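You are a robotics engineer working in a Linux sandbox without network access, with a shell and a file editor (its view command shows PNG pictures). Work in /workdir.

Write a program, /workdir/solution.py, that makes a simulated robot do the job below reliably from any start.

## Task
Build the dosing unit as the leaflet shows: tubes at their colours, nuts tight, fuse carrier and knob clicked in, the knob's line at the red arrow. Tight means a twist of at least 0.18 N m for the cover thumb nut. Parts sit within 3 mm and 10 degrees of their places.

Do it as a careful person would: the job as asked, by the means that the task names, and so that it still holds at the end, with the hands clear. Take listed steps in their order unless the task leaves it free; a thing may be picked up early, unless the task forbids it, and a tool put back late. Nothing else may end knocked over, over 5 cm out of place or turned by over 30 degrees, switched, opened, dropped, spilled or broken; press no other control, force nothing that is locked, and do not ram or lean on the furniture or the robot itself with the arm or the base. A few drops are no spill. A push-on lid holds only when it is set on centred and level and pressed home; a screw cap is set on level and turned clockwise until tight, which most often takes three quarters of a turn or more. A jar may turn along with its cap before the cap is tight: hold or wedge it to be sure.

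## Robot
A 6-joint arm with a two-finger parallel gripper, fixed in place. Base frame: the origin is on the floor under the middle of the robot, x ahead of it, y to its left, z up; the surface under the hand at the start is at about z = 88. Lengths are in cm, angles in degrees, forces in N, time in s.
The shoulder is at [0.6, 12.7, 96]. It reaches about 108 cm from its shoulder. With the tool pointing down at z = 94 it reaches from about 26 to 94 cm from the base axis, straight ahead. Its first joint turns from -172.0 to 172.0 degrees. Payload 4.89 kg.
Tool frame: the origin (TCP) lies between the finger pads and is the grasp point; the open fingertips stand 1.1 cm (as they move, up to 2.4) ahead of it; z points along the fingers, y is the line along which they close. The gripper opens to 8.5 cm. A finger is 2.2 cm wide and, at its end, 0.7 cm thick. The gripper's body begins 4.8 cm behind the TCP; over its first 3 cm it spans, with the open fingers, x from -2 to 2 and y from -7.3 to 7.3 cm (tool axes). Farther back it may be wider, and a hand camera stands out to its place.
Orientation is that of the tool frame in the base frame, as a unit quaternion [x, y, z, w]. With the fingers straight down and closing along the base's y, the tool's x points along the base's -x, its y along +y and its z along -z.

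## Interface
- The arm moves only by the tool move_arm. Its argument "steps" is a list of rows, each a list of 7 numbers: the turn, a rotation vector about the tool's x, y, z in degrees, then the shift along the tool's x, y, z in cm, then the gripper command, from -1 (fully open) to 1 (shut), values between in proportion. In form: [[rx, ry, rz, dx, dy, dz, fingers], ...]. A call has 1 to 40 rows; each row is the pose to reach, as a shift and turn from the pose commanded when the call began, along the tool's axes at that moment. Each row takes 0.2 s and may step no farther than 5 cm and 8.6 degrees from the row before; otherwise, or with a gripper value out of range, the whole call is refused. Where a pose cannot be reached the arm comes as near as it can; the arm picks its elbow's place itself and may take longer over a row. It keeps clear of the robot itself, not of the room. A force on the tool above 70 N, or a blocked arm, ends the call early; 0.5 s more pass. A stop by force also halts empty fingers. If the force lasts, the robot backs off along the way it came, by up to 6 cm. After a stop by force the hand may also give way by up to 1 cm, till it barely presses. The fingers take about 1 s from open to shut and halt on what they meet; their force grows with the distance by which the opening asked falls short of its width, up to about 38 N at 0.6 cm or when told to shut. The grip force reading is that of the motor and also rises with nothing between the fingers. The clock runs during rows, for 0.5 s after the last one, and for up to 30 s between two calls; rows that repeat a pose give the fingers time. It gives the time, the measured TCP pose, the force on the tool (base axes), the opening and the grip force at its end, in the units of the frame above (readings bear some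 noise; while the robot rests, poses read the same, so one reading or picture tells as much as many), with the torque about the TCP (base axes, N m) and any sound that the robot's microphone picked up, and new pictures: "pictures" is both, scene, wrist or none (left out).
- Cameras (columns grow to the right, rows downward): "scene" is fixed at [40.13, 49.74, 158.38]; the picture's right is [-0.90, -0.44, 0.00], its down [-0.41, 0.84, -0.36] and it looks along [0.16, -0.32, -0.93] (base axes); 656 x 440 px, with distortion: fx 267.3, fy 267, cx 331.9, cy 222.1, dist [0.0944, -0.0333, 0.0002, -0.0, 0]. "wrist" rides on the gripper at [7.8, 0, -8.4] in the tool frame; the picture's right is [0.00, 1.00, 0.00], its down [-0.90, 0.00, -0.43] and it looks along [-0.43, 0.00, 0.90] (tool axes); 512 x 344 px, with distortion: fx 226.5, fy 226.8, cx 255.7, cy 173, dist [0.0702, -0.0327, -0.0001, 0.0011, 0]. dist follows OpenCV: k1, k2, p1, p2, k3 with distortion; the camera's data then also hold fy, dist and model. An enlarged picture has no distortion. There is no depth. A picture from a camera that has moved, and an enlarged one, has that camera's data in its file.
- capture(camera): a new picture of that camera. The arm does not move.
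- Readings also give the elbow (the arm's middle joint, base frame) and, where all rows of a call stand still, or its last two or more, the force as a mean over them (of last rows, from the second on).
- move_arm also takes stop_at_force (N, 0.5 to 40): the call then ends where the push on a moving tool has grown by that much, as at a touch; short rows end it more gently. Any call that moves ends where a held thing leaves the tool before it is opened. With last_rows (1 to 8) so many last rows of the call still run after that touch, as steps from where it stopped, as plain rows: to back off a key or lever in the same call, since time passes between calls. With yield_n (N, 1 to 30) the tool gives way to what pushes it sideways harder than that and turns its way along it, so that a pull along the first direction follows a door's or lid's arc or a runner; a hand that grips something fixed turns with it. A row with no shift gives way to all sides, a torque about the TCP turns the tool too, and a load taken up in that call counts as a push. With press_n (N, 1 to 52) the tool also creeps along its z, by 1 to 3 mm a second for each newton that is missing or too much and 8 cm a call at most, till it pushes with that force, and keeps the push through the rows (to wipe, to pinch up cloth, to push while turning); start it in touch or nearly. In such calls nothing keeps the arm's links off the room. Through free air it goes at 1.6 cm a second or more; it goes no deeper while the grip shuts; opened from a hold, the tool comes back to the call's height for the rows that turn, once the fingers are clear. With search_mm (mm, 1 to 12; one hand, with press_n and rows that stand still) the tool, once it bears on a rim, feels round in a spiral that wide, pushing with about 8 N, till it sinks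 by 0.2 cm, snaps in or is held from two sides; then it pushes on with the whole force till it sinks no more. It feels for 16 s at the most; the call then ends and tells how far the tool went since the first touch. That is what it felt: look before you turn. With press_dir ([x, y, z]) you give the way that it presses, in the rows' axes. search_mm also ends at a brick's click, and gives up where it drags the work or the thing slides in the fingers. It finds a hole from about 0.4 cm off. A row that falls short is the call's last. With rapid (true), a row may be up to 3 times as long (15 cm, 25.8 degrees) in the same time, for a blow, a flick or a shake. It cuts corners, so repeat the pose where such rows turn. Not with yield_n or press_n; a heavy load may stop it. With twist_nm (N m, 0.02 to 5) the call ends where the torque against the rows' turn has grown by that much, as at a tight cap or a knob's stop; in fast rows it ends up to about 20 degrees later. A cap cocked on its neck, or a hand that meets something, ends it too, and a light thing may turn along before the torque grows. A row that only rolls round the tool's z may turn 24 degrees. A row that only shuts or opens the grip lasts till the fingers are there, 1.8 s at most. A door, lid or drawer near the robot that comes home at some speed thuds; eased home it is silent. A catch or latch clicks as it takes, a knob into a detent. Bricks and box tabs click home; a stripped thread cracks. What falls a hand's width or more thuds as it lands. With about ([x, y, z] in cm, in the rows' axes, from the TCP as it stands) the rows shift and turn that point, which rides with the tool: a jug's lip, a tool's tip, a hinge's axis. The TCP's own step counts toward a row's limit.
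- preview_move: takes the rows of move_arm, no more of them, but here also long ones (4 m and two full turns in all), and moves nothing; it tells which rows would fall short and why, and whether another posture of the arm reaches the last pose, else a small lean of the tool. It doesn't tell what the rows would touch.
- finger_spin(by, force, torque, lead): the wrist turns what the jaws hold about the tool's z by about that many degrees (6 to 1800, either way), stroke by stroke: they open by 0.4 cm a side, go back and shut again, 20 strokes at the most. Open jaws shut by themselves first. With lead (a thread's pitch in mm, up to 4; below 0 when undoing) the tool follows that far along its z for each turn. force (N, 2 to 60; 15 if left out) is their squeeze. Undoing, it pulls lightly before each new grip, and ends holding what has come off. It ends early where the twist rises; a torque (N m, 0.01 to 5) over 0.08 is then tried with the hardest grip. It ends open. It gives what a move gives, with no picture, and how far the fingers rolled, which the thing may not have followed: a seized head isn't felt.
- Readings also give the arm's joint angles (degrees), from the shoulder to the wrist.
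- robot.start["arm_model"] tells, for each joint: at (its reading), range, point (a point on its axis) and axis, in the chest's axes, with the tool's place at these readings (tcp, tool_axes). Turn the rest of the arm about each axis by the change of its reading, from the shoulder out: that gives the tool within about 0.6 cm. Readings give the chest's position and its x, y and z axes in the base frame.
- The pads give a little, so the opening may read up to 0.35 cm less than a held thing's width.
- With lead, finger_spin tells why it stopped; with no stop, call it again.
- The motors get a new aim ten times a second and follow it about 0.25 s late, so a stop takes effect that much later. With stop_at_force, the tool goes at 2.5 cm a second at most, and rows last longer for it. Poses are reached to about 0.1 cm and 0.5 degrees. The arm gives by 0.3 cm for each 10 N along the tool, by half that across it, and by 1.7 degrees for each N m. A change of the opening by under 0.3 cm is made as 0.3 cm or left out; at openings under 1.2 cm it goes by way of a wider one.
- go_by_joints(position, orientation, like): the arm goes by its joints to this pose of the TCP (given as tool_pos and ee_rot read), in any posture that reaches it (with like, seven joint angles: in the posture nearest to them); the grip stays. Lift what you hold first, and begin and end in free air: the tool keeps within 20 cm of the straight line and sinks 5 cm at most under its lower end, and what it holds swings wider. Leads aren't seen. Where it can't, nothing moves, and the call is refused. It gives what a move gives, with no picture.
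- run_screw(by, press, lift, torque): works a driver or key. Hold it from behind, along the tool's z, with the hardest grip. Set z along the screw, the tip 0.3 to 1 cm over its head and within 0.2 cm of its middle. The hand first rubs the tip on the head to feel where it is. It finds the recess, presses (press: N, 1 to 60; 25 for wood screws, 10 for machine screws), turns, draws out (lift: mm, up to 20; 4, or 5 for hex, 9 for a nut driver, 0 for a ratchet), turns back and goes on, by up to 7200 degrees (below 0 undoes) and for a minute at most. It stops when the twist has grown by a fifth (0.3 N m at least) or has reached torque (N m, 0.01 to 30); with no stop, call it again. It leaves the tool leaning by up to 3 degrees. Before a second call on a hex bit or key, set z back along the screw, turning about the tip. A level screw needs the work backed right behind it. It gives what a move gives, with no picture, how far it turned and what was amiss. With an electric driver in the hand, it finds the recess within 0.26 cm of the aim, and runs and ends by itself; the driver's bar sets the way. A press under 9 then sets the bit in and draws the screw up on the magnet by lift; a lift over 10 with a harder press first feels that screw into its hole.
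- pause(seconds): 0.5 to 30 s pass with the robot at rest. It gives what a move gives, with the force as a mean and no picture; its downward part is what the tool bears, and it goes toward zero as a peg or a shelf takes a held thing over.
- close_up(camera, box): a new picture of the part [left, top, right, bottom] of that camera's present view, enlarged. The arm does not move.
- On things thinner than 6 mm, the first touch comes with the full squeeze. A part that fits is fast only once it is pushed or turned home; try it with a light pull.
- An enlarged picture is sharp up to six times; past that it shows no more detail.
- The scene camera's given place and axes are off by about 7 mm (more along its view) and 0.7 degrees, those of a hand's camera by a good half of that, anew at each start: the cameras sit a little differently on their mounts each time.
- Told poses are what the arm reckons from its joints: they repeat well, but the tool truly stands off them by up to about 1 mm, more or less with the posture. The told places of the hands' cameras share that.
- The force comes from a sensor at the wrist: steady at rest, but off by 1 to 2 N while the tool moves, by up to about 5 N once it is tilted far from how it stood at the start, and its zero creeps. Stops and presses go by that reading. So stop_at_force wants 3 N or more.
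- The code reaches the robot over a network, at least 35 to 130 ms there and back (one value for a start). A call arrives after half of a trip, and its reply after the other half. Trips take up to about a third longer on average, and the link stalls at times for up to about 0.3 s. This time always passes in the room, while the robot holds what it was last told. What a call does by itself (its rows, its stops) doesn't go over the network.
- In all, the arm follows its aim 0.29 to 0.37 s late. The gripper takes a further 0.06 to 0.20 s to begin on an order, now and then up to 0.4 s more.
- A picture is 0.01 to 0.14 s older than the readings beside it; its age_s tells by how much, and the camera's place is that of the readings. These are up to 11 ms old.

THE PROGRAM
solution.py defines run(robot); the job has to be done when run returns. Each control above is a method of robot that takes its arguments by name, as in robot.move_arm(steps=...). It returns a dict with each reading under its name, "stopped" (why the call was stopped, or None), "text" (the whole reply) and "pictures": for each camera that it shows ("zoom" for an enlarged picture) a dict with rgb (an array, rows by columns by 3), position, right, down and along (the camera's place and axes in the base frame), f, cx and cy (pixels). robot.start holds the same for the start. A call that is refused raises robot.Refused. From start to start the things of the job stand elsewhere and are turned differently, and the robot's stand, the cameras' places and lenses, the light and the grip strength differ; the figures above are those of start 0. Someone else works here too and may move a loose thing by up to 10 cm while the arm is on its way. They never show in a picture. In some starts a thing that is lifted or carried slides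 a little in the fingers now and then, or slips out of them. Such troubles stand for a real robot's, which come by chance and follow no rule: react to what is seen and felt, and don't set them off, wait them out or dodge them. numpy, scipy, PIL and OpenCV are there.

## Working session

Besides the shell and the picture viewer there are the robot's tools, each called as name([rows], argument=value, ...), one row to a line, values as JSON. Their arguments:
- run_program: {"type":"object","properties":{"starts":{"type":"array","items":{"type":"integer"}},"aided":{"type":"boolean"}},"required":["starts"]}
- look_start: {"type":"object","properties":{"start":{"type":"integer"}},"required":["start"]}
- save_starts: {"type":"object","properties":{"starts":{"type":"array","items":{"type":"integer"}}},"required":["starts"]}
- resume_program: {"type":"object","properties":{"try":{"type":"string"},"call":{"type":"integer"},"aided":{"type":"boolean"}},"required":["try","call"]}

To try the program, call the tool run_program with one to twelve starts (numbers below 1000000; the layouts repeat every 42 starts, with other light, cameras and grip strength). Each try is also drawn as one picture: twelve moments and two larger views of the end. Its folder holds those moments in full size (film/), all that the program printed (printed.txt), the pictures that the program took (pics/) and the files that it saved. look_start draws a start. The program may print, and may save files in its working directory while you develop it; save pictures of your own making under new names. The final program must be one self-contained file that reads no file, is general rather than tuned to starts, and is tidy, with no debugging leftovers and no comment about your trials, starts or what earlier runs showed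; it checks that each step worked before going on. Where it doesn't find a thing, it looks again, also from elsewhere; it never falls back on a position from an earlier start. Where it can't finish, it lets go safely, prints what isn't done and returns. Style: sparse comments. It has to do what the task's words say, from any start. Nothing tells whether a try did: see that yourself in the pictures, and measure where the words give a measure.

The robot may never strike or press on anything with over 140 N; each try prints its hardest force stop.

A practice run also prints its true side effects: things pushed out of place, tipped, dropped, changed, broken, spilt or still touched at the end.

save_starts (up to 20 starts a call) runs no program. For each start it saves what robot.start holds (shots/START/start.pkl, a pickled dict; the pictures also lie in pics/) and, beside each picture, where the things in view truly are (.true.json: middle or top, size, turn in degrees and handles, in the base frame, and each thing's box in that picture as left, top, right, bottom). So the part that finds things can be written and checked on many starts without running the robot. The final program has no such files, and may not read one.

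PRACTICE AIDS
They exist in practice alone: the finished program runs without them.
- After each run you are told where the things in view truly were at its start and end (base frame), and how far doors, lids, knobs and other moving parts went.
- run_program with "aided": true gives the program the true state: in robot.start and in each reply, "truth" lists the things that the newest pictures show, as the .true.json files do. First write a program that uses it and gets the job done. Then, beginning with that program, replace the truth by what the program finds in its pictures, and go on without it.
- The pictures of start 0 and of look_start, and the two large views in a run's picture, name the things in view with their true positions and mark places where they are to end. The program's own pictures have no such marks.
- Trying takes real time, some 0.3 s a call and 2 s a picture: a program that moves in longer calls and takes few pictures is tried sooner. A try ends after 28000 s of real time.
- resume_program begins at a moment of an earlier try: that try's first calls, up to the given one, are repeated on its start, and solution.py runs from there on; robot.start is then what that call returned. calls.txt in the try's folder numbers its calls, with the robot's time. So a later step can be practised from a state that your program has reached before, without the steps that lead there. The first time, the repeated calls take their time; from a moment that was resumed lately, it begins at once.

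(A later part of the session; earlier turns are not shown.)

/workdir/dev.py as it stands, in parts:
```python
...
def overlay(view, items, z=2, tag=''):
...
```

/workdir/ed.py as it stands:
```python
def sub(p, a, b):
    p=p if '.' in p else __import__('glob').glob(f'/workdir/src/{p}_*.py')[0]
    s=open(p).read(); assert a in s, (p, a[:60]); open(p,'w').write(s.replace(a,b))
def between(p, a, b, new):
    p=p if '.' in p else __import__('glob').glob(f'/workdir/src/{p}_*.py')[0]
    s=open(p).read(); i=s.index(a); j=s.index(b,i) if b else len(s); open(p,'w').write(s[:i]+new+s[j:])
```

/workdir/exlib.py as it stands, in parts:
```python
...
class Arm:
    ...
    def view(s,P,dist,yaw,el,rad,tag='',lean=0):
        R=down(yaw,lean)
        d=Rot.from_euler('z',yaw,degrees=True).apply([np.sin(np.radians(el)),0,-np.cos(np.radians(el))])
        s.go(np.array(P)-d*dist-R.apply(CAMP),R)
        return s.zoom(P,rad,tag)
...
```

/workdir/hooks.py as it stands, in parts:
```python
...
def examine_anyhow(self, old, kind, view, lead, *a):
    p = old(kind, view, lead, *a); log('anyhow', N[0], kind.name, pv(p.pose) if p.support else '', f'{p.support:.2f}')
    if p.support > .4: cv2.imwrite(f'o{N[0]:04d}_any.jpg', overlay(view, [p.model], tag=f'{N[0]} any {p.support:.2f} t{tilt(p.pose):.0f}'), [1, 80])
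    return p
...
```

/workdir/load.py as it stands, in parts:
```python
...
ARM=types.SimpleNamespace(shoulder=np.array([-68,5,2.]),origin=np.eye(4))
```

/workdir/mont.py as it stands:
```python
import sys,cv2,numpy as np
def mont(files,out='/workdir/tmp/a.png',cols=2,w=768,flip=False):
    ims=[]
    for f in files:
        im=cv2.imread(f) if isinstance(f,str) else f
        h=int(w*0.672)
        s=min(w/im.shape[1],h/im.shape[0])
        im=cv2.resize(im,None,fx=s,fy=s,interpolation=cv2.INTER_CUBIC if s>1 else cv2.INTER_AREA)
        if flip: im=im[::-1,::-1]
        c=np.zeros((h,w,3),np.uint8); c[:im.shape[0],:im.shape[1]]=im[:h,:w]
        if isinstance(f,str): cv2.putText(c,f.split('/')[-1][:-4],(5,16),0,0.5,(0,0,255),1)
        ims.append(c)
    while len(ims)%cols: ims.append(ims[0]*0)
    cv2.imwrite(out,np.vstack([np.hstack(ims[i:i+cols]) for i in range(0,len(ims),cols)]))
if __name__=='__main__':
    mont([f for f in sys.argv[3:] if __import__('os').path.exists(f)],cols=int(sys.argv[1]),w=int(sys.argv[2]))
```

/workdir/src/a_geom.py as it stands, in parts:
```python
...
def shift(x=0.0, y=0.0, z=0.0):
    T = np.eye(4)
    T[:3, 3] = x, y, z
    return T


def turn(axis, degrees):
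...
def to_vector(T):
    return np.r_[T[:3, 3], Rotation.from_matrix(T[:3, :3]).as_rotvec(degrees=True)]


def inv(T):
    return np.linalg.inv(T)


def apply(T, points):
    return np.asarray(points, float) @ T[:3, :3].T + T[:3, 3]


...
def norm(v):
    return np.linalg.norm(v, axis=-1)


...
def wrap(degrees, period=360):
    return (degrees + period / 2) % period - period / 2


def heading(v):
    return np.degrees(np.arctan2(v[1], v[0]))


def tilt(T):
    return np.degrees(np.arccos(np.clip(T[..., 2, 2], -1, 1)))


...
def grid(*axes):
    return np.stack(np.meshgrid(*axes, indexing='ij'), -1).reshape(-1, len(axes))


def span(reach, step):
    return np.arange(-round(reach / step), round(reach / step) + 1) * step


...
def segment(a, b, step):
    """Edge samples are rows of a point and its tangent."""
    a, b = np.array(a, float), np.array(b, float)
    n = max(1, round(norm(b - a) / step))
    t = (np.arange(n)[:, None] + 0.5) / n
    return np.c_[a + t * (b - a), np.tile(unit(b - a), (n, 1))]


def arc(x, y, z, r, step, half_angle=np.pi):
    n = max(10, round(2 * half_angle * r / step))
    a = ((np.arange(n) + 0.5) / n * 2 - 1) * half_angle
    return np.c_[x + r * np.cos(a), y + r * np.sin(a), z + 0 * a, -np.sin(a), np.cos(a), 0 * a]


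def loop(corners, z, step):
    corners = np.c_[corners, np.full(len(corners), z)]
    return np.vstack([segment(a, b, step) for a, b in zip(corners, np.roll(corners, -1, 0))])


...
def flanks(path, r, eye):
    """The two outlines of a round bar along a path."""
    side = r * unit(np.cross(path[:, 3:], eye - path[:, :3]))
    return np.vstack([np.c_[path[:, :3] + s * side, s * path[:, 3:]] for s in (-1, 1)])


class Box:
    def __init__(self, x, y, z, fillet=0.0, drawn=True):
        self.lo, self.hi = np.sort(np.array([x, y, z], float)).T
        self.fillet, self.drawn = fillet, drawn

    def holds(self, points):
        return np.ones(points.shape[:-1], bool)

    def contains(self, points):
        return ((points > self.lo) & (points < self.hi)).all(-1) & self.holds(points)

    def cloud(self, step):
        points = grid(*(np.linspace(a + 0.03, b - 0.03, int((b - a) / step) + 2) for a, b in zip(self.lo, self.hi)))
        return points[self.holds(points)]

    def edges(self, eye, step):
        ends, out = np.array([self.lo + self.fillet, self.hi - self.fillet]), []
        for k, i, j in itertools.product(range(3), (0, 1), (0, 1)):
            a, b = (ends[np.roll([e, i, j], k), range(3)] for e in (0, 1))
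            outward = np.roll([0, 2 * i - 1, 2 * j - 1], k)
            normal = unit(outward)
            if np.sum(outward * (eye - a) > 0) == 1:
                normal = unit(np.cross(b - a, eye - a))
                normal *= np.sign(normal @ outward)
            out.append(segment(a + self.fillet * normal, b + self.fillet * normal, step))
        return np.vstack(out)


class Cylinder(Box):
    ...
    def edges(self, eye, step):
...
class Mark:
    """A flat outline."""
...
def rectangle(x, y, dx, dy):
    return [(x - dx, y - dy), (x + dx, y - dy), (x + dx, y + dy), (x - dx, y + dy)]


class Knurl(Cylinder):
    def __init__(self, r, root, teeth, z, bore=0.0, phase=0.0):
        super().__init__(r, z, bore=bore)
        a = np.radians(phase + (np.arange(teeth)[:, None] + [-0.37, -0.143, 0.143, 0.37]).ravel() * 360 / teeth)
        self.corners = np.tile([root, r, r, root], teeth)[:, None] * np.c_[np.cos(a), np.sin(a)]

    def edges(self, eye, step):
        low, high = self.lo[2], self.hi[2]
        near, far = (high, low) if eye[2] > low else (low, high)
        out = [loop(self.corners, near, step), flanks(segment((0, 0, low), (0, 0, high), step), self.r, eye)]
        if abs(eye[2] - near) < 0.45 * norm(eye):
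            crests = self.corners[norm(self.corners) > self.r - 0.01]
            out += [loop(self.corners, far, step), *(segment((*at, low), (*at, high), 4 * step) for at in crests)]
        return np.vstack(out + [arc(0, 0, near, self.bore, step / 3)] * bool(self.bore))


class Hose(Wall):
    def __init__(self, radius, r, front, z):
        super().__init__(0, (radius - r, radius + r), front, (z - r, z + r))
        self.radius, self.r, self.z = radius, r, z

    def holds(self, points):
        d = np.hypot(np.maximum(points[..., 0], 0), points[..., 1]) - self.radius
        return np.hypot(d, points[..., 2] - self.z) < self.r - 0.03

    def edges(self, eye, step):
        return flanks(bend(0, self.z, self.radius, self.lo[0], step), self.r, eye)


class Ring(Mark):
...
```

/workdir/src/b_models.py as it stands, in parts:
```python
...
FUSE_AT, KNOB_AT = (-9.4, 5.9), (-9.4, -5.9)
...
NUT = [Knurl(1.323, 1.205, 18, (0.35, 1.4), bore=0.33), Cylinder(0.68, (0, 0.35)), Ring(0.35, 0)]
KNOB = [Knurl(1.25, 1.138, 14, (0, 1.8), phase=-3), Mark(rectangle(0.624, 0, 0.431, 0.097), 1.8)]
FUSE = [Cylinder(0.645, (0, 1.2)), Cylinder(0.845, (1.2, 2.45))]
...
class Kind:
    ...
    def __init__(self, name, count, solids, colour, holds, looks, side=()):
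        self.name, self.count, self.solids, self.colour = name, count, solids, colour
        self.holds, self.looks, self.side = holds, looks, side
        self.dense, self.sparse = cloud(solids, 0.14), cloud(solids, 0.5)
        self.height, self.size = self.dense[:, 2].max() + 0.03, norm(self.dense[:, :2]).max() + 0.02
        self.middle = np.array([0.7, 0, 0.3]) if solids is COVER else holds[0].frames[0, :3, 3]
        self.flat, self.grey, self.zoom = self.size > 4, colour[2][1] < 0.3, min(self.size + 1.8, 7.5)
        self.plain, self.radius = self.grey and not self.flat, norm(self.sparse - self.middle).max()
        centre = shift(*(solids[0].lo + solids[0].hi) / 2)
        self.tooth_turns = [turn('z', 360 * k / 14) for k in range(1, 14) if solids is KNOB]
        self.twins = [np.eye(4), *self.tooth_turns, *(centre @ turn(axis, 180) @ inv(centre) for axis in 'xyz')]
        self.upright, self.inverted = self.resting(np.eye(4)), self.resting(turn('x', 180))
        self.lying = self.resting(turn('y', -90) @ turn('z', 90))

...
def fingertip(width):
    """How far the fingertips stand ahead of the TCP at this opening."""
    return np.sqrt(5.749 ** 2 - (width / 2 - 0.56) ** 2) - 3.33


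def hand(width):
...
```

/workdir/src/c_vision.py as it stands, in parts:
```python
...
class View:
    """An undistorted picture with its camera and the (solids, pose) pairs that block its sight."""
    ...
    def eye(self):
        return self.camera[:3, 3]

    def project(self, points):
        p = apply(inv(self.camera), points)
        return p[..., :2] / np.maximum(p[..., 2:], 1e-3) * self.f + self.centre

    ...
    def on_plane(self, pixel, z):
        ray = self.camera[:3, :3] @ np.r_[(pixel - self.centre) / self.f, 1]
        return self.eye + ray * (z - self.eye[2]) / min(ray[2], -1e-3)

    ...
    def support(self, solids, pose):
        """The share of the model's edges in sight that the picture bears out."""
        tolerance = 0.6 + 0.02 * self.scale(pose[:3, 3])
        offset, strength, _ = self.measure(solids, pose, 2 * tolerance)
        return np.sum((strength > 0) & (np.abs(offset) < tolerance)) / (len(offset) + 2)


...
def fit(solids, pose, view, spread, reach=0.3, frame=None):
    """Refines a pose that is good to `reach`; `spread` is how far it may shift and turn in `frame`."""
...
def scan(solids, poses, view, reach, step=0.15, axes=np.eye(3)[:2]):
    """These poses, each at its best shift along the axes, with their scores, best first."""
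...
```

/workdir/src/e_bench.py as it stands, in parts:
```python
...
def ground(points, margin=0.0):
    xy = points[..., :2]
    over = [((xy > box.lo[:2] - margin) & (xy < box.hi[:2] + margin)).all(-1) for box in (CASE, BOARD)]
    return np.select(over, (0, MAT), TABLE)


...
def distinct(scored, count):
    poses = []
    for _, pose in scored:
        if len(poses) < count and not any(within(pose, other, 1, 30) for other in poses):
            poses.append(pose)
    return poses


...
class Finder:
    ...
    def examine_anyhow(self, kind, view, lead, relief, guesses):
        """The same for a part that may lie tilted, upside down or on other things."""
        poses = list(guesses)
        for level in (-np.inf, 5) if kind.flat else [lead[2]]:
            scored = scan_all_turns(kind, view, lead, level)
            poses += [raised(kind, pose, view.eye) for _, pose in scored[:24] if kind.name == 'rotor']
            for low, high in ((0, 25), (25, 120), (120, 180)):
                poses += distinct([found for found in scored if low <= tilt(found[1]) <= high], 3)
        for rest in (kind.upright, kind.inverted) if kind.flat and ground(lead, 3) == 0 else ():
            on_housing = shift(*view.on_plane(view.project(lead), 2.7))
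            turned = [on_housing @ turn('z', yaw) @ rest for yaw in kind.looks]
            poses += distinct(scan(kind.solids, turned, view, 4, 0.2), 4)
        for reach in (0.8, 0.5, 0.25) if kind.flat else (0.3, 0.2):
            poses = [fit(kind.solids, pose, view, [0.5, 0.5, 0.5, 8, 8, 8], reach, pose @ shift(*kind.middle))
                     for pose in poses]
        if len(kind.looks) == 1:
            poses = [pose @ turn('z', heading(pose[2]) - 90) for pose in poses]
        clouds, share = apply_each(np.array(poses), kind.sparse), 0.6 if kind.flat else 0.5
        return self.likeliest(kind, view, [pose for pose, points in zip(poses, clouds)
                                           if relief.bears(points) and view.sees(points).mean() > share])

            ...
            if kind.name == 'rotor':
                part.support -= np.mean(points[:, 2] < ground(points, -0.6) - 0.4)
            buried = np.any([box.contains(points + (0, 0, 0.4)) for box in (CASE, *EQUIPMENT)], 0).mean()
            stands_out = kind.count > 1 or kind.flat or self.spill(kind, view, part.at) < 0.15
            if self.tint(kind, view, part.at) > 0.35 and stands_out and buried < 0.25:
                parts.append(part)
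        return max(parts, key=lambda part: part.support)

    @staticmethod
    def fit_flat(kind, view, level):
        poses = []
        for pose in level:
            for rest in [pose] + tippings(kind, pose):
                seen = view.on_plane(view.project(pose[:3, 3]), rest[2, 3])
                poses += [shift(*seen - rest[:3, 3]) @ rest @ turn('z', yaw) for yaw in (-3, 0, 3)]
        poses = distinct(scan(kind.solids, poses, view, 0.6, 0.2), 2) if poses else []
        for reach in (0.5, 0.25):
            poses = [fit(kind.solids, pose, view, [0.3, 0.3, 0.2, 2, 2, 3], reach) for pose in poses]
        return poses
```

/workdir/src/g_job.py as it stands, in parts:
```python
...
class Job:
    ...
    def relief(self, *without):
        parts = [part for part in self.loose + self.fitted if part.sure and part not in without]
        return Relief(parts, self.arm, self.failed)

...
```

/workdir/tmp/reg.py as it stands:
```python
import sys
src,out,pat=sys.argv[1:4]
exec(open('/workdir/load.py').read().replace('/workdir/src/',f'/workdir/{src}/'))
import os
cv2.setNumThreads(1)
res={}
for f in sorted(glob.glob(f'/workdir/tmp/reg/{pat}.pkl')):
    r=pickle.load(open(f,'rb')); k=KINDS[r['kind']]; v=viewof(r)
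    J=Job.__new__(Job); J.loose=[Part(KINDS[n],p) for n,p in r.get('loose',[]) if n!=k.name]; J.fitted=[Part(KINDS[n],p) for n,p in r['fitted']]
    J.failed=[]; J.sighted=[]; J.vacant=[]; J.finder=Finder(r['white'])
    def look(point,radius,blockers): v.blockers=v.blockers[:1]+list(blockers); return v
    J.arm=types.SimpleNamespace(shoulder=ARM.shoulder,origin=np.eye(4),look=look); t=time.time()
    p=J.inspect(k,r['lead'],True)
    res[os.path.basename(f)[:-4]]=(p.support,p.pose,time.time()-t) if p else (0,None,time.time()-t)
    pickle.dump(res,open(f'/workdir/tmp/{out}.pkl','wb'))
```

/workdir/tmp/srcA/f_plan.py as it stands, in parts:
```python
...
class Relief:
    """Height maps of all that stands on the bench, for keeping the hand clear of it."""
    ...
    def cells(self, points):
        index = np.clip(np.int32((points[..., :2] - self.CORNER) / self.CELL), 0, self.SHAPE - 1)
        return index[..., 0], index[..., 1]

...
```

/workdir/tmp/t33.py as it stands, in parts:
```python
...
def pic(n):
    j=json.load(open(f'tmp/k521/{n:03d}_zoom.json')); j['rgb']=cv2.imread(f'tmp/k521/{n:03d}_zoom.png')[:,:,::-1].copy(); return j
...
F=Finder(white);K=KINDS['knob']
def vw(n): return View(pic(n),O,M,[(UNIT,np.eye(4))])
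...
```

```bash
cd /workdir && export OMP_NUM_THREADS=1 OPENBLAS_NUM_THREADS=1 && cat > tmp/e1.py <<'E'
exec(open('/workdir/ed.py').read())
sub('b',"KNOB = [Knurl(1.25, 1.138, 14, (0, 1.8), phase=-3), Mark(rectangle(0.624, 0, 0.431, 0.097), 1.8)]",
"""KNOB = [Knurl(1.25, 1.138, 14, (0.1, 1.8), phase=-3), Mark(rectangle(0.624, 0, 0.431, 0.097), 1.8), Ring(0.32, 0.1),
        Cylinder(0.15, (0, 0.1), drawn=False)]""")
E
python3 tmp/e1.py; (timeout 500 python3 tmp/reg.py tmp/src_bak_ctx4 reg_K0 '*_[nk][un][to]*' &  timeout 500 python3 tmp/reg.py src reg_K1 '*_[nk][un][to]*'; wait); cat tmp/cmp.py | head -20; python3 tmp/cmp.py K0 K1 | cut -c1-150; timeout 100 python3 tmp/t33.py
```

```text
exec(open('/workdir/load.py').read())
D=[pickle.load(open(f'/workdir/tmp/reg_{n}.pkl','rb')) for n in sys.argv[1:]]
same=0; T=np.zeros(len(D))
for key in sorted(set.intersection(*map(set,D))):
    k=KINDS[{'tube':'blue tube'}.get(key.split('_')[-1],key.split('_')[-1])]; rs=[d[key] for d in D]; T+=[r[2] for r in rs]
    if np.ptp([r[0] for r in rs])<.03 and (rs[0][1] is None or all(norm(apply(r[1],k.middle)-apply(rs[0][1],k.middle))<.3 and abs(tilt(r[1])-tilt(rs[0][1]))<10 for r in rs)): same+=1; continue
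    print(key,' | '.join(f'{r[0]:.2f} {apply(r[1],k.middle).round(1)} t{tilt(r[1]):.0f} s{abs(r[1][2,0]):.1f}' if r[0] else '-' for r in rs))
print('same',same,'time',T)
025_211_0393_nut 0.56 [-2.9 -5.5  3.4] t50 s0.7 | -
025_224_0600_knob 0.55 [ -2.3 -32.1  -2.8] t117 s0.8 | -
026_253_0361_nut 0.73 [10.7 22.6 -3.7] t90 s0.9 | 0.66 [10.7 22.6 -3.6] t90 s1.0
026_253_0422_knob - | 0.56 [ 18.3 -15.3  -4. ] t125 s0.7
026_266_0604_knob 0.74 [ 10.5 -14.3  -4.2] t90 s1.0 | -
026_271_0420_knob 0.95 [-0.3 -9.3  3.1] t90 s0.9 | 0.89 [-1.1 -9.2  4. ] t90 s0.5
026_271_0422_knob - | 0.55 [-1.1 -8.3  4.1] t124 s0.1
026_271_0429_knob 0.91 [-0.8 -9.2  3.5] t91 s0.6 | 0.88 [-1.1 -9.2  4.1] t91 s0.2
026_271_0431_knob 0.91 [-0.6 -9.3  3.4] t90 s0.8 | 0.89 [-1.1 -8.8  4.1] t90 s1.0
026_271_0449_knob 0.84 [-21.7   0.5  -4.8] t90 s0.7 | 0.87 [-21.7   0.4  -4.8] t90 s0.7
026_271_0452_knob 0.87 [-21.7   0.   -4.8] t90 s1.0 | 0.90 [-21.7   0.5  -4.8] t90 s0.2
same 66 time [183.17 226.8 ]
576 0.27 [-9.91 -7.68  1.15] 0 | 0.88 [-9.96 -8.07  1.15] [-0.25 -0.97 -0.  ] 4.4s
578 0.21 [-10.02  -7.81   1.15] 0 | 0.87 [-9.95 -8.08  1.15] [-0.25 -0.97 -0.  ] 4.8s
580 0.34 [-9.85 -7.49  1.15] 0 | 0.47 [-10.04  -8.31   1.84] [-0.25 -0.96 -0.09] 4.3s
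592 0.30 [-9.96 -8.    1.05] 0 | 0.88 [-9.97 -8.06  1.16] [-0.25 -0.97 -0.  ] 4.8s
602 0.29 [-9.98 -7.86  1.15] 0 | 0.64 [-9.84 -7.88  1.02] [ 0.3   0.95 -0.1 ] 4.4s
612 0.32 [-9.26 -7.94  1.15] 0 | 0.63 [-9.25 -7.77  1.15] [0.27 0.96 0.11] 4.3s
614 0.26 [-9.73 -7.92  1.15] 0 | 0.83 [-9.94 -8.11  1.17] [-0.25 -0.97  0.  ] 5.0s
624 0.29 [-10.    -7.86   1.15] 0 | 0.85 [-9.94 -8.1   1.08] [-0.26 -0.97  0.01] 4.8s
646 0.26 [-9.87 -7.68  1.15] 0 | 0.00 [0.   0.   1.15] [0. 0. 1.] 3.8s
654 0.23 [-9.87 -7.45  1.15] 0 | 0.23 [-9.87 -7.46  1.23] [-0.08  0.81  0.57] 3.5s
656 0.04 [-9.48 -6.67  0.66] 180 | 0.88 [-9.97 -8.11  1.14] [-0.25 -0.97  0.  ] 4.6s
643 0.38 [-9.28 -7.92  1.15] 0 | 0.81 [-9.87 -7.67  1.2 ] [0.26 0.96 0.04] 4.0s
```

```bash
cd /workdir && export OMP_NUM_THREADS=1 OPENBLAS_NUM_THREADS=1 && cat > tmp/e1.py <<'E'
exec(open('/workdir/ed.py').read())
between('a',"""        near, far = (high, low) if eye[2] > low""","""        return np.vstack(out + [arc(0, 0, near""",
"""        steepness, coarse = (eye[2] - (low + high) / 2) / norm(eye), step > 0.15
        if coarse and abs(steepness) < 0.25:
            return super().edges(eye, step)
        near, far = (high, low) if steepness > 0 else (low, high)
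        out = [loop(self.corners, near, step), flanks(segment((0, 0, low), (0, 0, high), step), self.r, eye)]
        if not coarse and abs(steepness) < 0.5:
            crests = self.corners[norm(self.corners) > self.r - 0.01]
            out += [loop(self.corners, far, step), *(segment((*at, low), (*at, high), 4 * step) for at in crests)]
""")
E
python3 tmp/e1.py; (timeout 500 python3 tmp/reg.py src reg_K1 '*_[nk][un][to]*' & timeout 200 python3 tmp/t33.py | cut -d'|' -f2; wait); python3 tmp/cmp.py K0 K1 | cut -c1-150; cat tmp/showreg.py
```

```text
 0.94 [-9.96 -8.07  1.16] [-0.25 -0.97 -0.  ] 3.7s
 0.87 [-9.95 -8.08  1.15] [-0.25 -0.97 -0.  ] 4.1s
 0.49 [-10.06  -8.38   1.98] [-0.24 -0.96 -0.12] 4.0s
 0.50 [-9.88 -7.75  1.56] [-0.54  0.43  0.72] 4.1s
 0.77 [-9.87 -7.71  1.15] [0.25 0.97 0.  ] 4.0s
 0.45 [-9.47 -8.32  1.11] [-0.31 -0.95  0.06] 3.4s
 0.47 [-9.94 -8.16  1.2 ] [-0.07 -0.95 -0.31] 3.8s
 0.76 [-9.87 -7.68  1.14] [0.25 0.97 0.  ] 3.8s
 0.58 [-10.43  -7.87   1.64] [-0.31 -0.95  0.05] 3.3s
 0.24 [-9.79 -7.35  1.15] [-0.1   0.8   0.59] 2.6s
 0.88 [-9.97 -8.11  1.14] [-0.25 -0.97  0.  ] 3.8s
 0.74 [-9.52 -7.77  1.21] [0.27 0.96 0.04] 3.4s
025_211_0393_nut 0.56 [-2.9 -5.5  3.4] t50 s0.7 | -
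025_224_0600_knob 0.55 [ -2.3 -32.1  -2.8] t117 s0.8 | -
025_224_0630_knob - | 0.58 [ -1.3 -33.7  -3.9] t170 s0.1
026_253_0361_nut 0.73 [10.7 22.6 -3.7] t90 s0.9 | 0.55 [10.7 22.6 -3.6] t90 s1.0
026_253_0363_nut 0.60 [10.7 22.2 -4.1] t91 s0.9 | -
026_253_0422_knob - | 0.57 [ 18.5 -15.2  -4.3] t125 s0.4
026_266_0604_knob 0.74 [ 10.5 -14.3  -4.2] t90 s1.0 | 0.82 [ 10.3 -14.3  -3.6] t90 s1.0
026_271_0420_knob 0.95 [-0.3 -9.3  3.1] t90 s0.9 | 0.89 [-1.  -8.8  4. ] t90 s0.6
026_271_0422_knob - | 0.55 [-1.1 -8.3  4.1] t124 s0.6
026_271_0429_knob 0.91 [-0.8 -9.2  3.5] t91 s0.6 | 0.90 [-1.1 -8.8  4.1] t90 s0.8
026_271_0431_knob 0.91 [-0.6 -9.3  3.4] t90 s0.8 | 0.88 [-1.1 -9.2  4.1] t90 s0.7
026_271_0449_knob 0.84 [-21.7   0.5  -4.8] t90 s0.7 | 0.87 [-21.7   0.4  -4.8] t90 s0.7
026_271_0452_knob 0.87 [-21.7   0.   -4.8] t90 s1.0 | 0.90 [-21.7   0.5  -4.8] t90 s0.2
same 64 time [183.17 188.21]
exec(open('/workdir/load.py').read())
import fnmatch
D=pickle.load(open(f'/workdir/tmp/reg_{sys.argv[1]}.pkl','rb')); fs=[]
for key in D:
    if not any(fnmatch.fnmatch(key,p) for p in sys.argv[2:]): continue
    r=pickle.load(open(f'/workdir/tmp/reg/{key}.pkl','rb')); v=viewof(r); v.blockers.append(([BOARD],shift(z=-.15))); s,p,_=D[key]
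    fs.append(f'/workdir/tmp/q_{key}.jpg'); cv2.imwrite(fs[-1],overlay(v,[(KINDS[r['kind']].solids,p)] if s else [],tag=f'{s:.2f}'))
import os; os.system('cd /workdir; python3 mont.py 4 440 '+' '.join(fs)+'; rm tmp/q_*.jpg')
```

```bash
cd /workdir && export OMP_NUM_THREADS=1 OPENBLAS_NUM_THREADS=1 && cat > tmp/t36.py <<'E'
__name__='x'; exec(open('/workdir/tmp/t33.py').read())
P=F.examine_anyhow(K,vw(656),np.array([-9.9,-8.1,1.2]),Relief([],ARM,[]),[]).pose
print(wrap(heading(-P[2])-87,360/14))
D=pickle.load(open('tmp/reg_K1.pkl','rb'))
for k,(s,P,_) in D.items():
    if s>.7 and abs(tilt(P)-90)<8: print(k,round(s,2),apply(P,(0,0,1)).round(1),round(wrap(heading(-P[2])-87,360/14) if 'knob' in k else wrap(heading(-P[2])-90,20),1))
E
python3 tmp/t36.py
```

```text
-11.510406392066091
023_173_0534_nut 0.8 [ -3.2 -25.9  -3.6] 7.8
023_181_0512_nut 0.87 [-21.2  25.8  -4.8] 7.8
026_253_0376_nut 0.86 [-2.8 31.5 -3.6] -3.3
026_253_0378_nut 0.88 [-2.8 31.5 -3.5] -3.2
026_253_0420_knob 0.95 [ 17.4 -15.3  -3.5] 3.4
026_253_0436_knob 0.94 [-20.9 -26.1  -4.8] 2.5
026_266_0604_knob 0.82 [ 10.5 -14.3  -3.6] -7.5
026_266_0641_knob 0.88 [-20.7   0.2  -4.7] 6.1
026_271_0420_knob 0.89 [-1.1 -8.9  4. ] -5.4
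026_271_0429_knob 0.9 [-1.1 -8.9  4.1] 1.2
026_271_0431_knob 0.88 [-1.1 -9.   4.1] -2.4
026_271_0449_knob 0.87 [-21.7   0.2  -4.8] -12.1
026_271_0452_knob 0.9 [-21.7   0.4  -4.8] -11.9
```

```bash
cd /workdir && export OMP_NUM_THREADS=1 OPENBLAS_NUM_THREADS=1 && cat > tmp/e1.py <<'E'
exec(open('/workdir/ed.py').read())
sub('e',"""        for reach in (0.8, 0.5, 0.25) if kind.flat else (0.3, 0.2):
            poses = [fit(kind.solids, pose, view, [0.5, 0.5, 0.5, 8, 8, 8], reach, pose @ shift(*kind.middle))
                     for pose in poses]
""","""        for reach in (0.8, 0.5, 0.25) if kind.flat else (0.3, 0.2):
            poses = [fit(kind.solids, pose, view, [0.5, 0.5, 0.5, 8, 8, 8], reach, pose @ shift(*kind.middle))
                     for pose in poses]
        if isinstance(kind.solids[0], Knurl):
            poses += self.fit_on_rim(kind, view, lead)
""")
sub('e',"""    @staticmethod
    def fit_flat(""","""    @staticmethod
    def fit_on_rim(kind, view, lead):
        place = shift(*view.on_plane(view.project(lead), ground(lead) + kind.size)[:2], ground(lead))
        poses = [place @ turn('z', yaw) @ kind.lying @ turn('z', roll)
                 for yaw, roll in grid(range(0, 360, 8), (0, 7, 13, 19))]
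        return [fit(kind.solids, pose, view, [0.3, 0.3, 0.05, 3, 3, 3], 0.15, pose @ shift(*kind.middle))
                for pose in distinct(scan(kind.solids, poses, view, 1.2, 0.08), 3)]

    @staticmethod
    def fit_flat(""")
E
python3 tmp/e1.py; (timeout 500 python3 tmp/reg.py src reg_K1 '*_[nk][un][to]*' & timeout 200 python3 tmp/t33.py | cut -d'|' -f2; wait); python3 tmp/cmp.py K0 K1 | cut -c1-150
```

```text
 0.94 [-9.96 -8.07  1.16] [-0.25 -0.97 -0.  ] 4.4s
 0.88 [-9.95 -8.07  1.16] [-0.25 -0.97 -0.  ] 4.8s
 0.75 [-9.87 -7.7   1.17] [0.25 0.97 0.  ] 4.7s
 0.73 [-9.87 -7.67  1.17] [0.25 0.97 0.  ] 4.6s
 0.77 [-9.87 -7.71  1.15] [0.25 0.97 0.  ] 4.6s
 0.71 [-9.97 -8.09  1.14] [-0.26 -0.97 -0.02] 4.2s
 0.83 [-9.94 -8.11  1.17] [-0.25 -0.97  0.  ] 5.0s
 0.76 [-9.87 -7.68  1.14] [0.25 0.97 0.  ] 5.0s
 0.77 [-9.93 -7.65  1.18] [ 0.25  0.97 -0.  ] 4.6s
 0.88 [-10.07  -8.11   1.22] [-0.25 -0.97 -0.  ] 3.7s
 0.88 [-9.97 -8.11  1.14] [-0.25 -0.97  0.  ] 4.8s
 0.74 [-9.52 -7.77  1.21] [0.27 0.96 0.04] 4.4s
025_211_0393_nut 0.56 [-2.9 -5.5  3.4] t50 s0.7 | -
025_224_0600_knob 0.55 [ -2.3 -32.1  -2.8] t117 s0.8 | -
025_224_0630_knob - | 0.58 [ -1.3 -33.7  -3.9] t170 s0.1
026_253_0361_nut 0.73 [10.7 22.6 -3.7] t90 s0.9 | 0.66 [10.7 22.5 -3.6] t90 s0.1
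026_253_0363_nut 0.60 [10.7 22.2 -4.1] t91 s0.9 | 0.56 [10.6 22.6 -3.4] t91 s0.2
026_253_0422_knob - | 0.70 [ 17.7 -15.3  -3.6] t90 s0.8
026_266_0604_knob 0.74 [ 10.5 -14.3  -4.2] t90 s1.0 | 0.82 [ 10.3 -14.3  -3.5] t90 s1.0
026_266_0607_knob - | 0.95 [ 10.3 -14.3  -3.6] t90 s0.9
026_271_0420_knob 0.95 [-0.3 -9.3  3.1] t90 s0.9 | 0.89 [-1.  -8.8  4. ] t90 s0.6
026_271_0422_knob - | 0.55 [-1.1 -8.3  4.1] t124 s0.6
026_271_0429_knob 0.91 [-0.8 -9.2  3.5] t91 s0.6 | 0.90 [-1.1 -8.8  4.1] t90 s0.8
026_271_0431_knob 0.91 [-0.6 -9.3  3.4] t90 s0.8 | 0.88 [-1.1 -9.2  4.1] t90 s0.7
026_271_0449_knob 0.84 [-21.7   0.5  -4.8] t90 s0.7 | 0.88 [-21.7   0.4  -4.8] t90 s0.3
026_271_0452_knob 0.87 [-21.7   0.   -4.8] t90 s1.0 | 0.91 [-21.7   0.5  -4.8] t90 s0.2
same 63 time [183.17 249.06]
```

```bash
cd /workdir && export OMP_NUM_THREADS=1 OPENBLAS_NUM_THREADS=1 && cat > tmp/e1.py <<'E'
exec(open('/workdir/ed.py').read())
sub('a',"""class Box:
    def __init__""","""class Box:
    phase = 0.0

    def __init__""")
sub('a',"""        self.corners = np.tile([root, r, r, root], teeth)[:, None] * np.c_[np.cos(a), np.sin(a)]""",
"""        self.phase, self.corners = phase, np.tile([root, r, r, root], teeth)[:, None] * np.c_[np.cos(a), np.sin(a)]""")
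between('b',"        centre = shift(*(solids[0].lo","        self.upright, self.inverted","""        centre = shift(*(solids[0].lo + solids[0].hi) / 2) @ turn('z', solids[0].phase)
        flips = [np.eye(4), *(centre @ turn(axis, 180) @ inv(centre) for axis in 'xyz')]
        self.tooth_turns = [turn('z', 360 * k / 14) for k in range(1, 14) if solids is KNOB]
        self.twins = flips + [flip @ tooth for flip in flips[:2] for tooth in self.tooth_turns]
""")
E
python3 tmp/e1.py; rm -rf tmp/srcB; cp -r src tmp/srcB; sed -i 's/for at in crests)\]/for at in crests if not self.bore)]/' tmp/srcB/a_geom.py
(timeout 550 python3 tmp/reg.py src reg_K1 '*_[nk][un][to]*' & (timeout 200 python3 tmp/t33.py | cut -d'|' -f2; timeout 400 python3 tmp/reg.py tmp/srcB reg_K2 '*_nut'); wait); python3 tmp/cmp.py K0 K1 | grep -v nut | cut -c1-150;  python3 tmp/cmp.py K0 K1 K2 | cut -c1-150
```

```text
 0.92 [-9.86 -7.69  1.17] [0.25 0.97 0.  ] 4.8s
 0.88 [-9.95 -8.07  1.16] [-0.25 -0.97 -0.  ] 5.3s
 0.80 [-9.97 -8.08  1.17] [-0.25 -0.97 -0.  ] 4.9s
 0.87 [-9.97 -8.06  1.17] [-0.25 -0.97 -0.  ] 5.1s
 0.86 [-9.97 -8.1   1.15] [-0.25 -0.97 -0.  ] 4.9s
 0.70 [-9.97 -8.09  1.14] [-0.26 -0.97 -0.02] 4.2s
 0.83 [-9.94 -8.11  1.17] [-0.25 -0.97  0.  ] 5.5s
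 0.85 [-9.97 -8.07  1.14] [-0.25 -0.97 -0.  ] 5.5s
 0.80 [-10.03  -8.04   1.18] [-0.25 -0.97  0.  ] 4.6s
 0.89 [-10.09  -8.14   1.25] [-0.25 -0.97 -0.01] 3.7s
 0.88 [-9.97 -8.11  1.14] [-0.25 -0.97  0.  ] 5.1s
 0.76 [-9.99 -8.09  1.16] [-0.25 -0.97 -0.  ] 4.6s
025_224_0600_knob 0.55 [ -2.3 -32.1  -2.8] t117 s0.8 | -
025_224_0630_knob - | 0.58 [ -1.3 -33.7  -3.9] t170 s0.1
025_224_0686_knob 0.56 [ -2.7 -33.1  -3. ] t11 s0.2 | 0.68 [ -2.7 -33.1  -3.4] t169 s0.1
026_253_0422_knob - | 0.84 [ 17.3 -15.3  -3.6] t90 s0.8
026_266_0604_knob 0.74 [ 10.5 -14.3  -4.2] t90 s1.0 | 0.83 [ 10.3 -14.3  -3.5] t90 s1.0
026_266_0607_knob - | 0.95 [ 10.3 -14.3  -3.6] t90 s0.3
026_271_0420_knob 0.95 [-0.3 -9.3  3.1] t90 s0.9 | 0.89 [-1.1 -9.2  4. ] t90 s0.5
026_271_0422_knob - | 0.55 [-1.1 -8.3  4.1] t124 s0.6
026_271_0429_knob 0.91 [-0.8 -9.2  3.5] t91 s0.6 | 0.88 [-1.1 -9.2  4.1] t91 s1.0
026_271_0431_knob 0.91 [-0.6 -9.3  3.4] t90 s0.8 | 0.88 [-1.1 -9.2  4.1] t90 s0.7
026_271_0449_knob 0.84 [-21.7   0.5  -4.8] t90 s0.7 | 0.88 [-21.7   0.4  -4.8] t90 s0.3
026_271_0452_knob 0.87 [-21.7   0.   -4.8] t90 s1.0 | 0.91 [-21.7   0.5  -4.8] t90 s0.2
same 62 time [183.17 268.8 ]
025_211_0393_nut 0.56 [-2.9 -5.5  3.4] t50 s0.7 | - | 0.60 [-2.9 -5.5  3.4] t50 s0.7
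026_253_0361_nut 0.73 [10.7 22.6 -3.7] t90 s0.9 | 0.66 [10.7 22.5 -3.6] t90 s0.1 | 0.75 [10.7 22.6 -3.7] t90 s0.9
026_253_0363_nut 0.60 [10.7 22.2 -4.1] t91 s0.9 | 0.56 [10.6 22.6 -3.4] t91 s0.2 | 0.67 [10.8 22.2 -4. ] t91 s0.9
same 37 time [ 65.37 100.4   98.64]
```

```bash
cd /workdir && export OMP_NUM_THREADS=1 OPENBLAS_NUM_THREADS=1 && cat > tmp/e1.py <<'E'
exec(open('/workdir/ed.py').read())
between('a',"            crests = self.corners[","        return np.vstack(out + [arc(0, 0, near","            out.append(loop(self.corners, far, step))\n")
E
python3 tmp/e1.py; (timeout 550 python3 tmp/reg.py src reg_K2 '*_knob' & timeout 200 python3 tmp/t33.py | cut -d'|' -f2; wait); python3 tmp/cmp.py K1 K2 | cut -c1-150
```

```text
 0.94 [-9.86 -7.69  1.16] [0.25 0.97 0.  ] 5.0s
 0.91 [-9.95 -8.07  1.16] [-0.25 -0.97 -0.  ] 5.7s
 0.75 [-9.97 -8.08  1.17] [-0.25 -0.97 -0.  ] 5.2s
 0.86 [-9.97 -8.06  1.15] [-0.25 -0.97 -0.  ] 5.3s
 0.85 [-9.96 -8.1   1.14] [-0.25 -0.97 -0.  ] 5.0s
 0.84 [-9.96 -8.09  1.17] [-0.26 -0.97 -0.03] 4.4s
 0.83 [-9.94 -8.11  1.17] [-0.25 -0.97  0.  ] 5.6s
 0.86 [-9.97 -8.07  1.13] [-0.25 -0.97 -0.  ] 5.5s
 0.81 [-10.01  -8.05   1.17] [-0.25 -0.97  0.  ] 4.7s
 0.89 [-10.09  -8.14   1.25] [-0.25 -0.97 -0.01] 4.3s
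 0.88 [-9.97 -8.11  1.14] [-0.25 -0.97  0.  ] 5.8s
 0.84 [-9.62 -8.16  1.23] [-0.26 -0.96 -0.04] 4.9s
025_224_0610_knob - | 0.67 [ -2.4 -32.5  -3.5] t88 s0.3
025_224_0622_knob - | 0.60 [ -1.9 -31.8  -3.6] t93 s0.3
026_271_0420_knob 0.89 [-1.1 -9.2  4. ] t90 s0.5 | 0.98 [-1.1 -9.2  4. ] t90 s1.0
026_271_0422_knob 0.55 [-1.1 -8.3  4.1] t124 s0.6 | 0.66 [-1.1 -8.3  4.1] t124 s0.6
026_271_0429_knob 0.88 [-1.1 -9.2  4.1] t91 s1.0 | 0.94 [-1.1 -9.2  4.1] t90 s0.9
026_271_0431_knob 0.88 [-1.1 -9.2  4.1] t90 s0.7 | 0.93 [-1.1 -9.2  4.1] t90 s0.7
same 31 time [168.4  194.83]
```

```bash
cd /workdir && export OMP_NUM_THREADS=1 && sed -i 's/mont.py 4 440/mont.py 5 300/' tmp/showreg.py && python3 tmp/showreg.py K2 '025_224_06[0-3]*' '025_224_0686*' '026_271_0422*'
```

```text
(no output)
```

View /workdir/tmp/a.png

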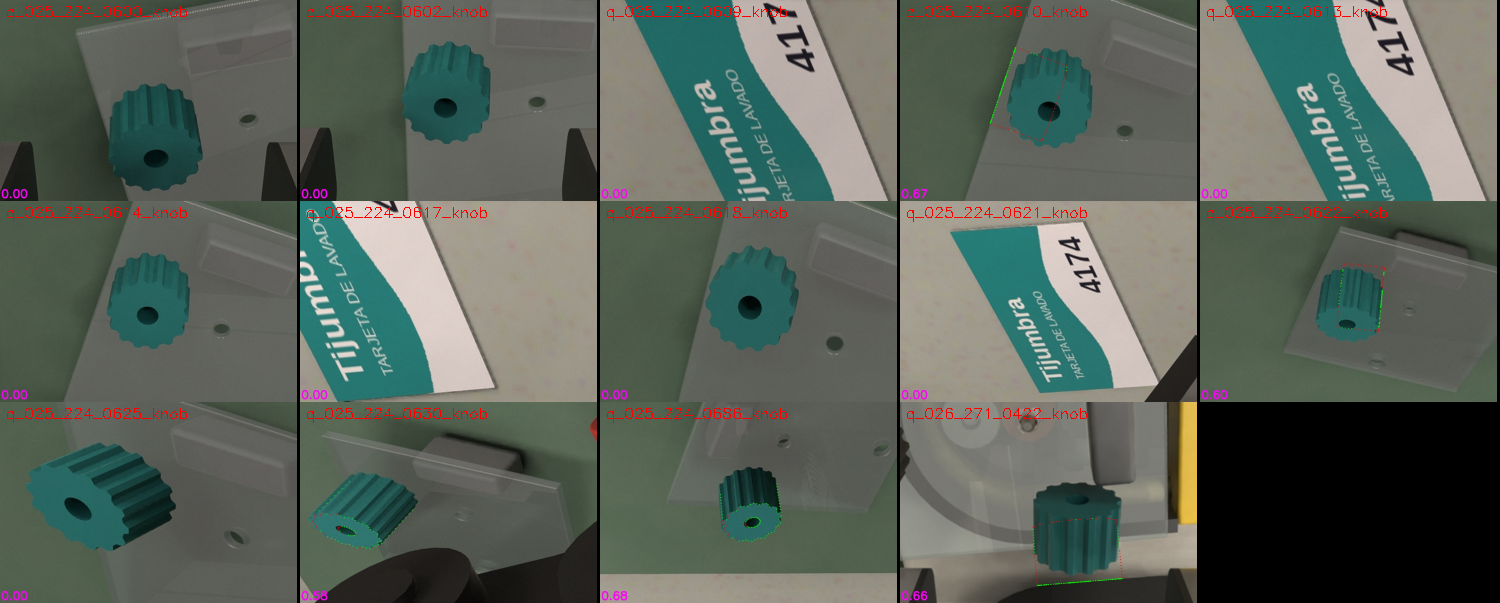

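```bash
cd /workdir && export OMP_NUM_THREADS=1 OPENBLAS_NUM_THREADS=1 && cat > tmp/e1.py <<'E'
exec(open('/workdir/ed.py').read())
between('a',"class Knurl(Cylinder):","class Hose(Wall):",'''class Knurl(Cylinder):
    def __init__(self, r, root, teeth, z, bore=0.0, phase=0.0, crests_show=False):
        super().__init__(r, z, bore=bore)
        a = np.radians(phase + (np.arange(teeth)[:, None] + [-0.37, -0.143, 0.143, 0.37]).ravel() * 360 / teeth)
        radii = np.tile([root, r, r, root], teeth)
        self.phase, self.corners = phase, radii[:, None] * np.c_[np.cos(a), np.sin(a)]
        self.crests = self.corners[(radii == r) & crests_show]

    def edges(self, eye, step):
        low, high = self.lo[2], self.hi[2]
        steepness, coarse = (eye[2] - (low + high) / 2) / norm(eye), step > 0.15
        if coarse and abs(steepness) < 0.25:
            return super().edges(eye, step)
        near, far = (high, low) if steepness > 0 else (low, high)
        out = [loop(self.corners, near, step), flanks(segment((0, 0, low), (0, 0, high), step), self.r, eye)]
        if not coarse and abs(steepness) < 0.5:
            out += [loop(self.corners, far, step), *(segment((*at, low), (*at, high), 4 * step) for at in self.crests)]
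        return np.vstack(out + [arc(0, 0, near, self.bore, step / 3)] * bool(self.bore))


''')
sub('e',"poses += self.fit_on_rim(kind, view, lead)","poses += self.fit_on_rim(kind, view, lead, np.median(relief.near[relief.cells(lead + kind.sparse)]))")
sub('e',"""    def fit_on_rim(kind, view, lead):
        place = shift(*view.on_plane(view.project(lead), ground(lead) + kind.size)[:2], ground(lead))""",
"""    def fit_on_rim(kind, view, lead, floor):
        place = shift(*view.on_plane(view.project(lead), floor + kind.size)[:2], floor)""")
E
python3 tmp/e1.py; cat > tmp/t37.py <<'E'
__name__='x'; exec(open('/workdir/tmp/t33.py').read())
j=pic(2); v0=View(j); 
import pickle
cam=inv(shift(*[0,0,0]))
# tool pose from the told camera pose
R=np.array([[0,1,0],[-0.9026,0,-0.4305],[-0.4305,0,0.9026]]).T; C=np.eye(4); C[:3,:3]=Rotation.from_matrix(R).as_matrix(); C[:3,3]=(7.8,0,-8.4)
ims=[]
for n in (549,551,556,676):
    v=vw(n); tool=v.camera@inv(M)@inv(C); v.blockers=[(hand(2.37),tool)]
    seat=shift(*KNOB_AT,.2); res=[]
    for a in range(-40,41,5):
        for dz in (-.6,0,.6):
            pads=tool@shift(z=fingertip(2.37)-.6); g=pads@turn('y',a)@inv(pads)@shift(z=2+dz)@seat
            for s,p in scan(K.solids,[g@turn('z',b) for b in span(12,4)],v,1.2,.08,pads[:3,:2].T)[:1]:
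                p=fit(K.solids,p,v,[.3,.1,.3,1,6,4],.15,pads); res.append((v.support(K.solids,p),p))
    s,p=max(res,key=lambda r:r[0]); print(n,round(s,2),to_vector(inv(shift(z=2)@seat)@p),'tool lean',round(180-tilt(tool),1),to_vector(inv(tool)@p)[:3])
    ims.append(cv2.resize(overlay(v,[(K.solids,p)],tag=f'{n} {s:.2f}')[:,170:-170],(400,402),interpolation=cv2.INTER_AREA))
cv2.imwrite('tmp/a.png',np.hstack(ims))
E
(timeout 550 python3 tmp/reg.py src reg_K2 '*_knob' & timeout 300 python3 tmp/t37.py; wait); python3 tmp/cmp.py K1 K2 | cut -c1-150
```

```text
549 0.87 [ 0.12  0.14  0.12 -0.04 -0.95  0.07] tool lean 0.4 [ 0.04 -0.    2.69]
551 0.86 [ 0.02 -0.1   0.13 -0.66 -0.59 -0.6 ] tool lean 1.0 [ 0.04 -0.    2.69]
556 0.86 [-0.01 -0.2   0.15 -1.33 -0.12 -0.84] tool lean 1.5 [ 0.07 -0.01  2.67]
676 0.87 [ 0.01 -0.08 -0.03 -1.17 -0.36 -0.28] tool lean 0.1 [0.19 0.01 2.84]
025_224_0610_knob - | 0.67 [ -2.4 -32.5  -3.5] t88 s0.3
025_224_0622_knob - | 0.60 [ -1.9 -31.8  -3.6] t93 s0.3
026_271_0420_knob 0.89 [-1.1 -9.2  4. ] t90 s0.5 | 0.99 [-1.1 -9.2  4. ] t90 s1.0
026_271_0422_knob 0.55 [-1.1 -8.3  4.1] t124 s0.6 | 0.82 [-1.1 -8.7  4.1] t90 s0.0
026_271_0429_knob 0.88 [-1.1 -9.2  4.1] t91 s1.0 | 0.96 [-1.1 -9.2  4.1] t90 s0.1
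026_271_0431_knob 0.88 [-1.1 -9.2  4.1] t90 s0.7 | 0.95 [-1.1 -9.2  4.1] t90 s1.0
same 31 time [168.4  179.53]
```

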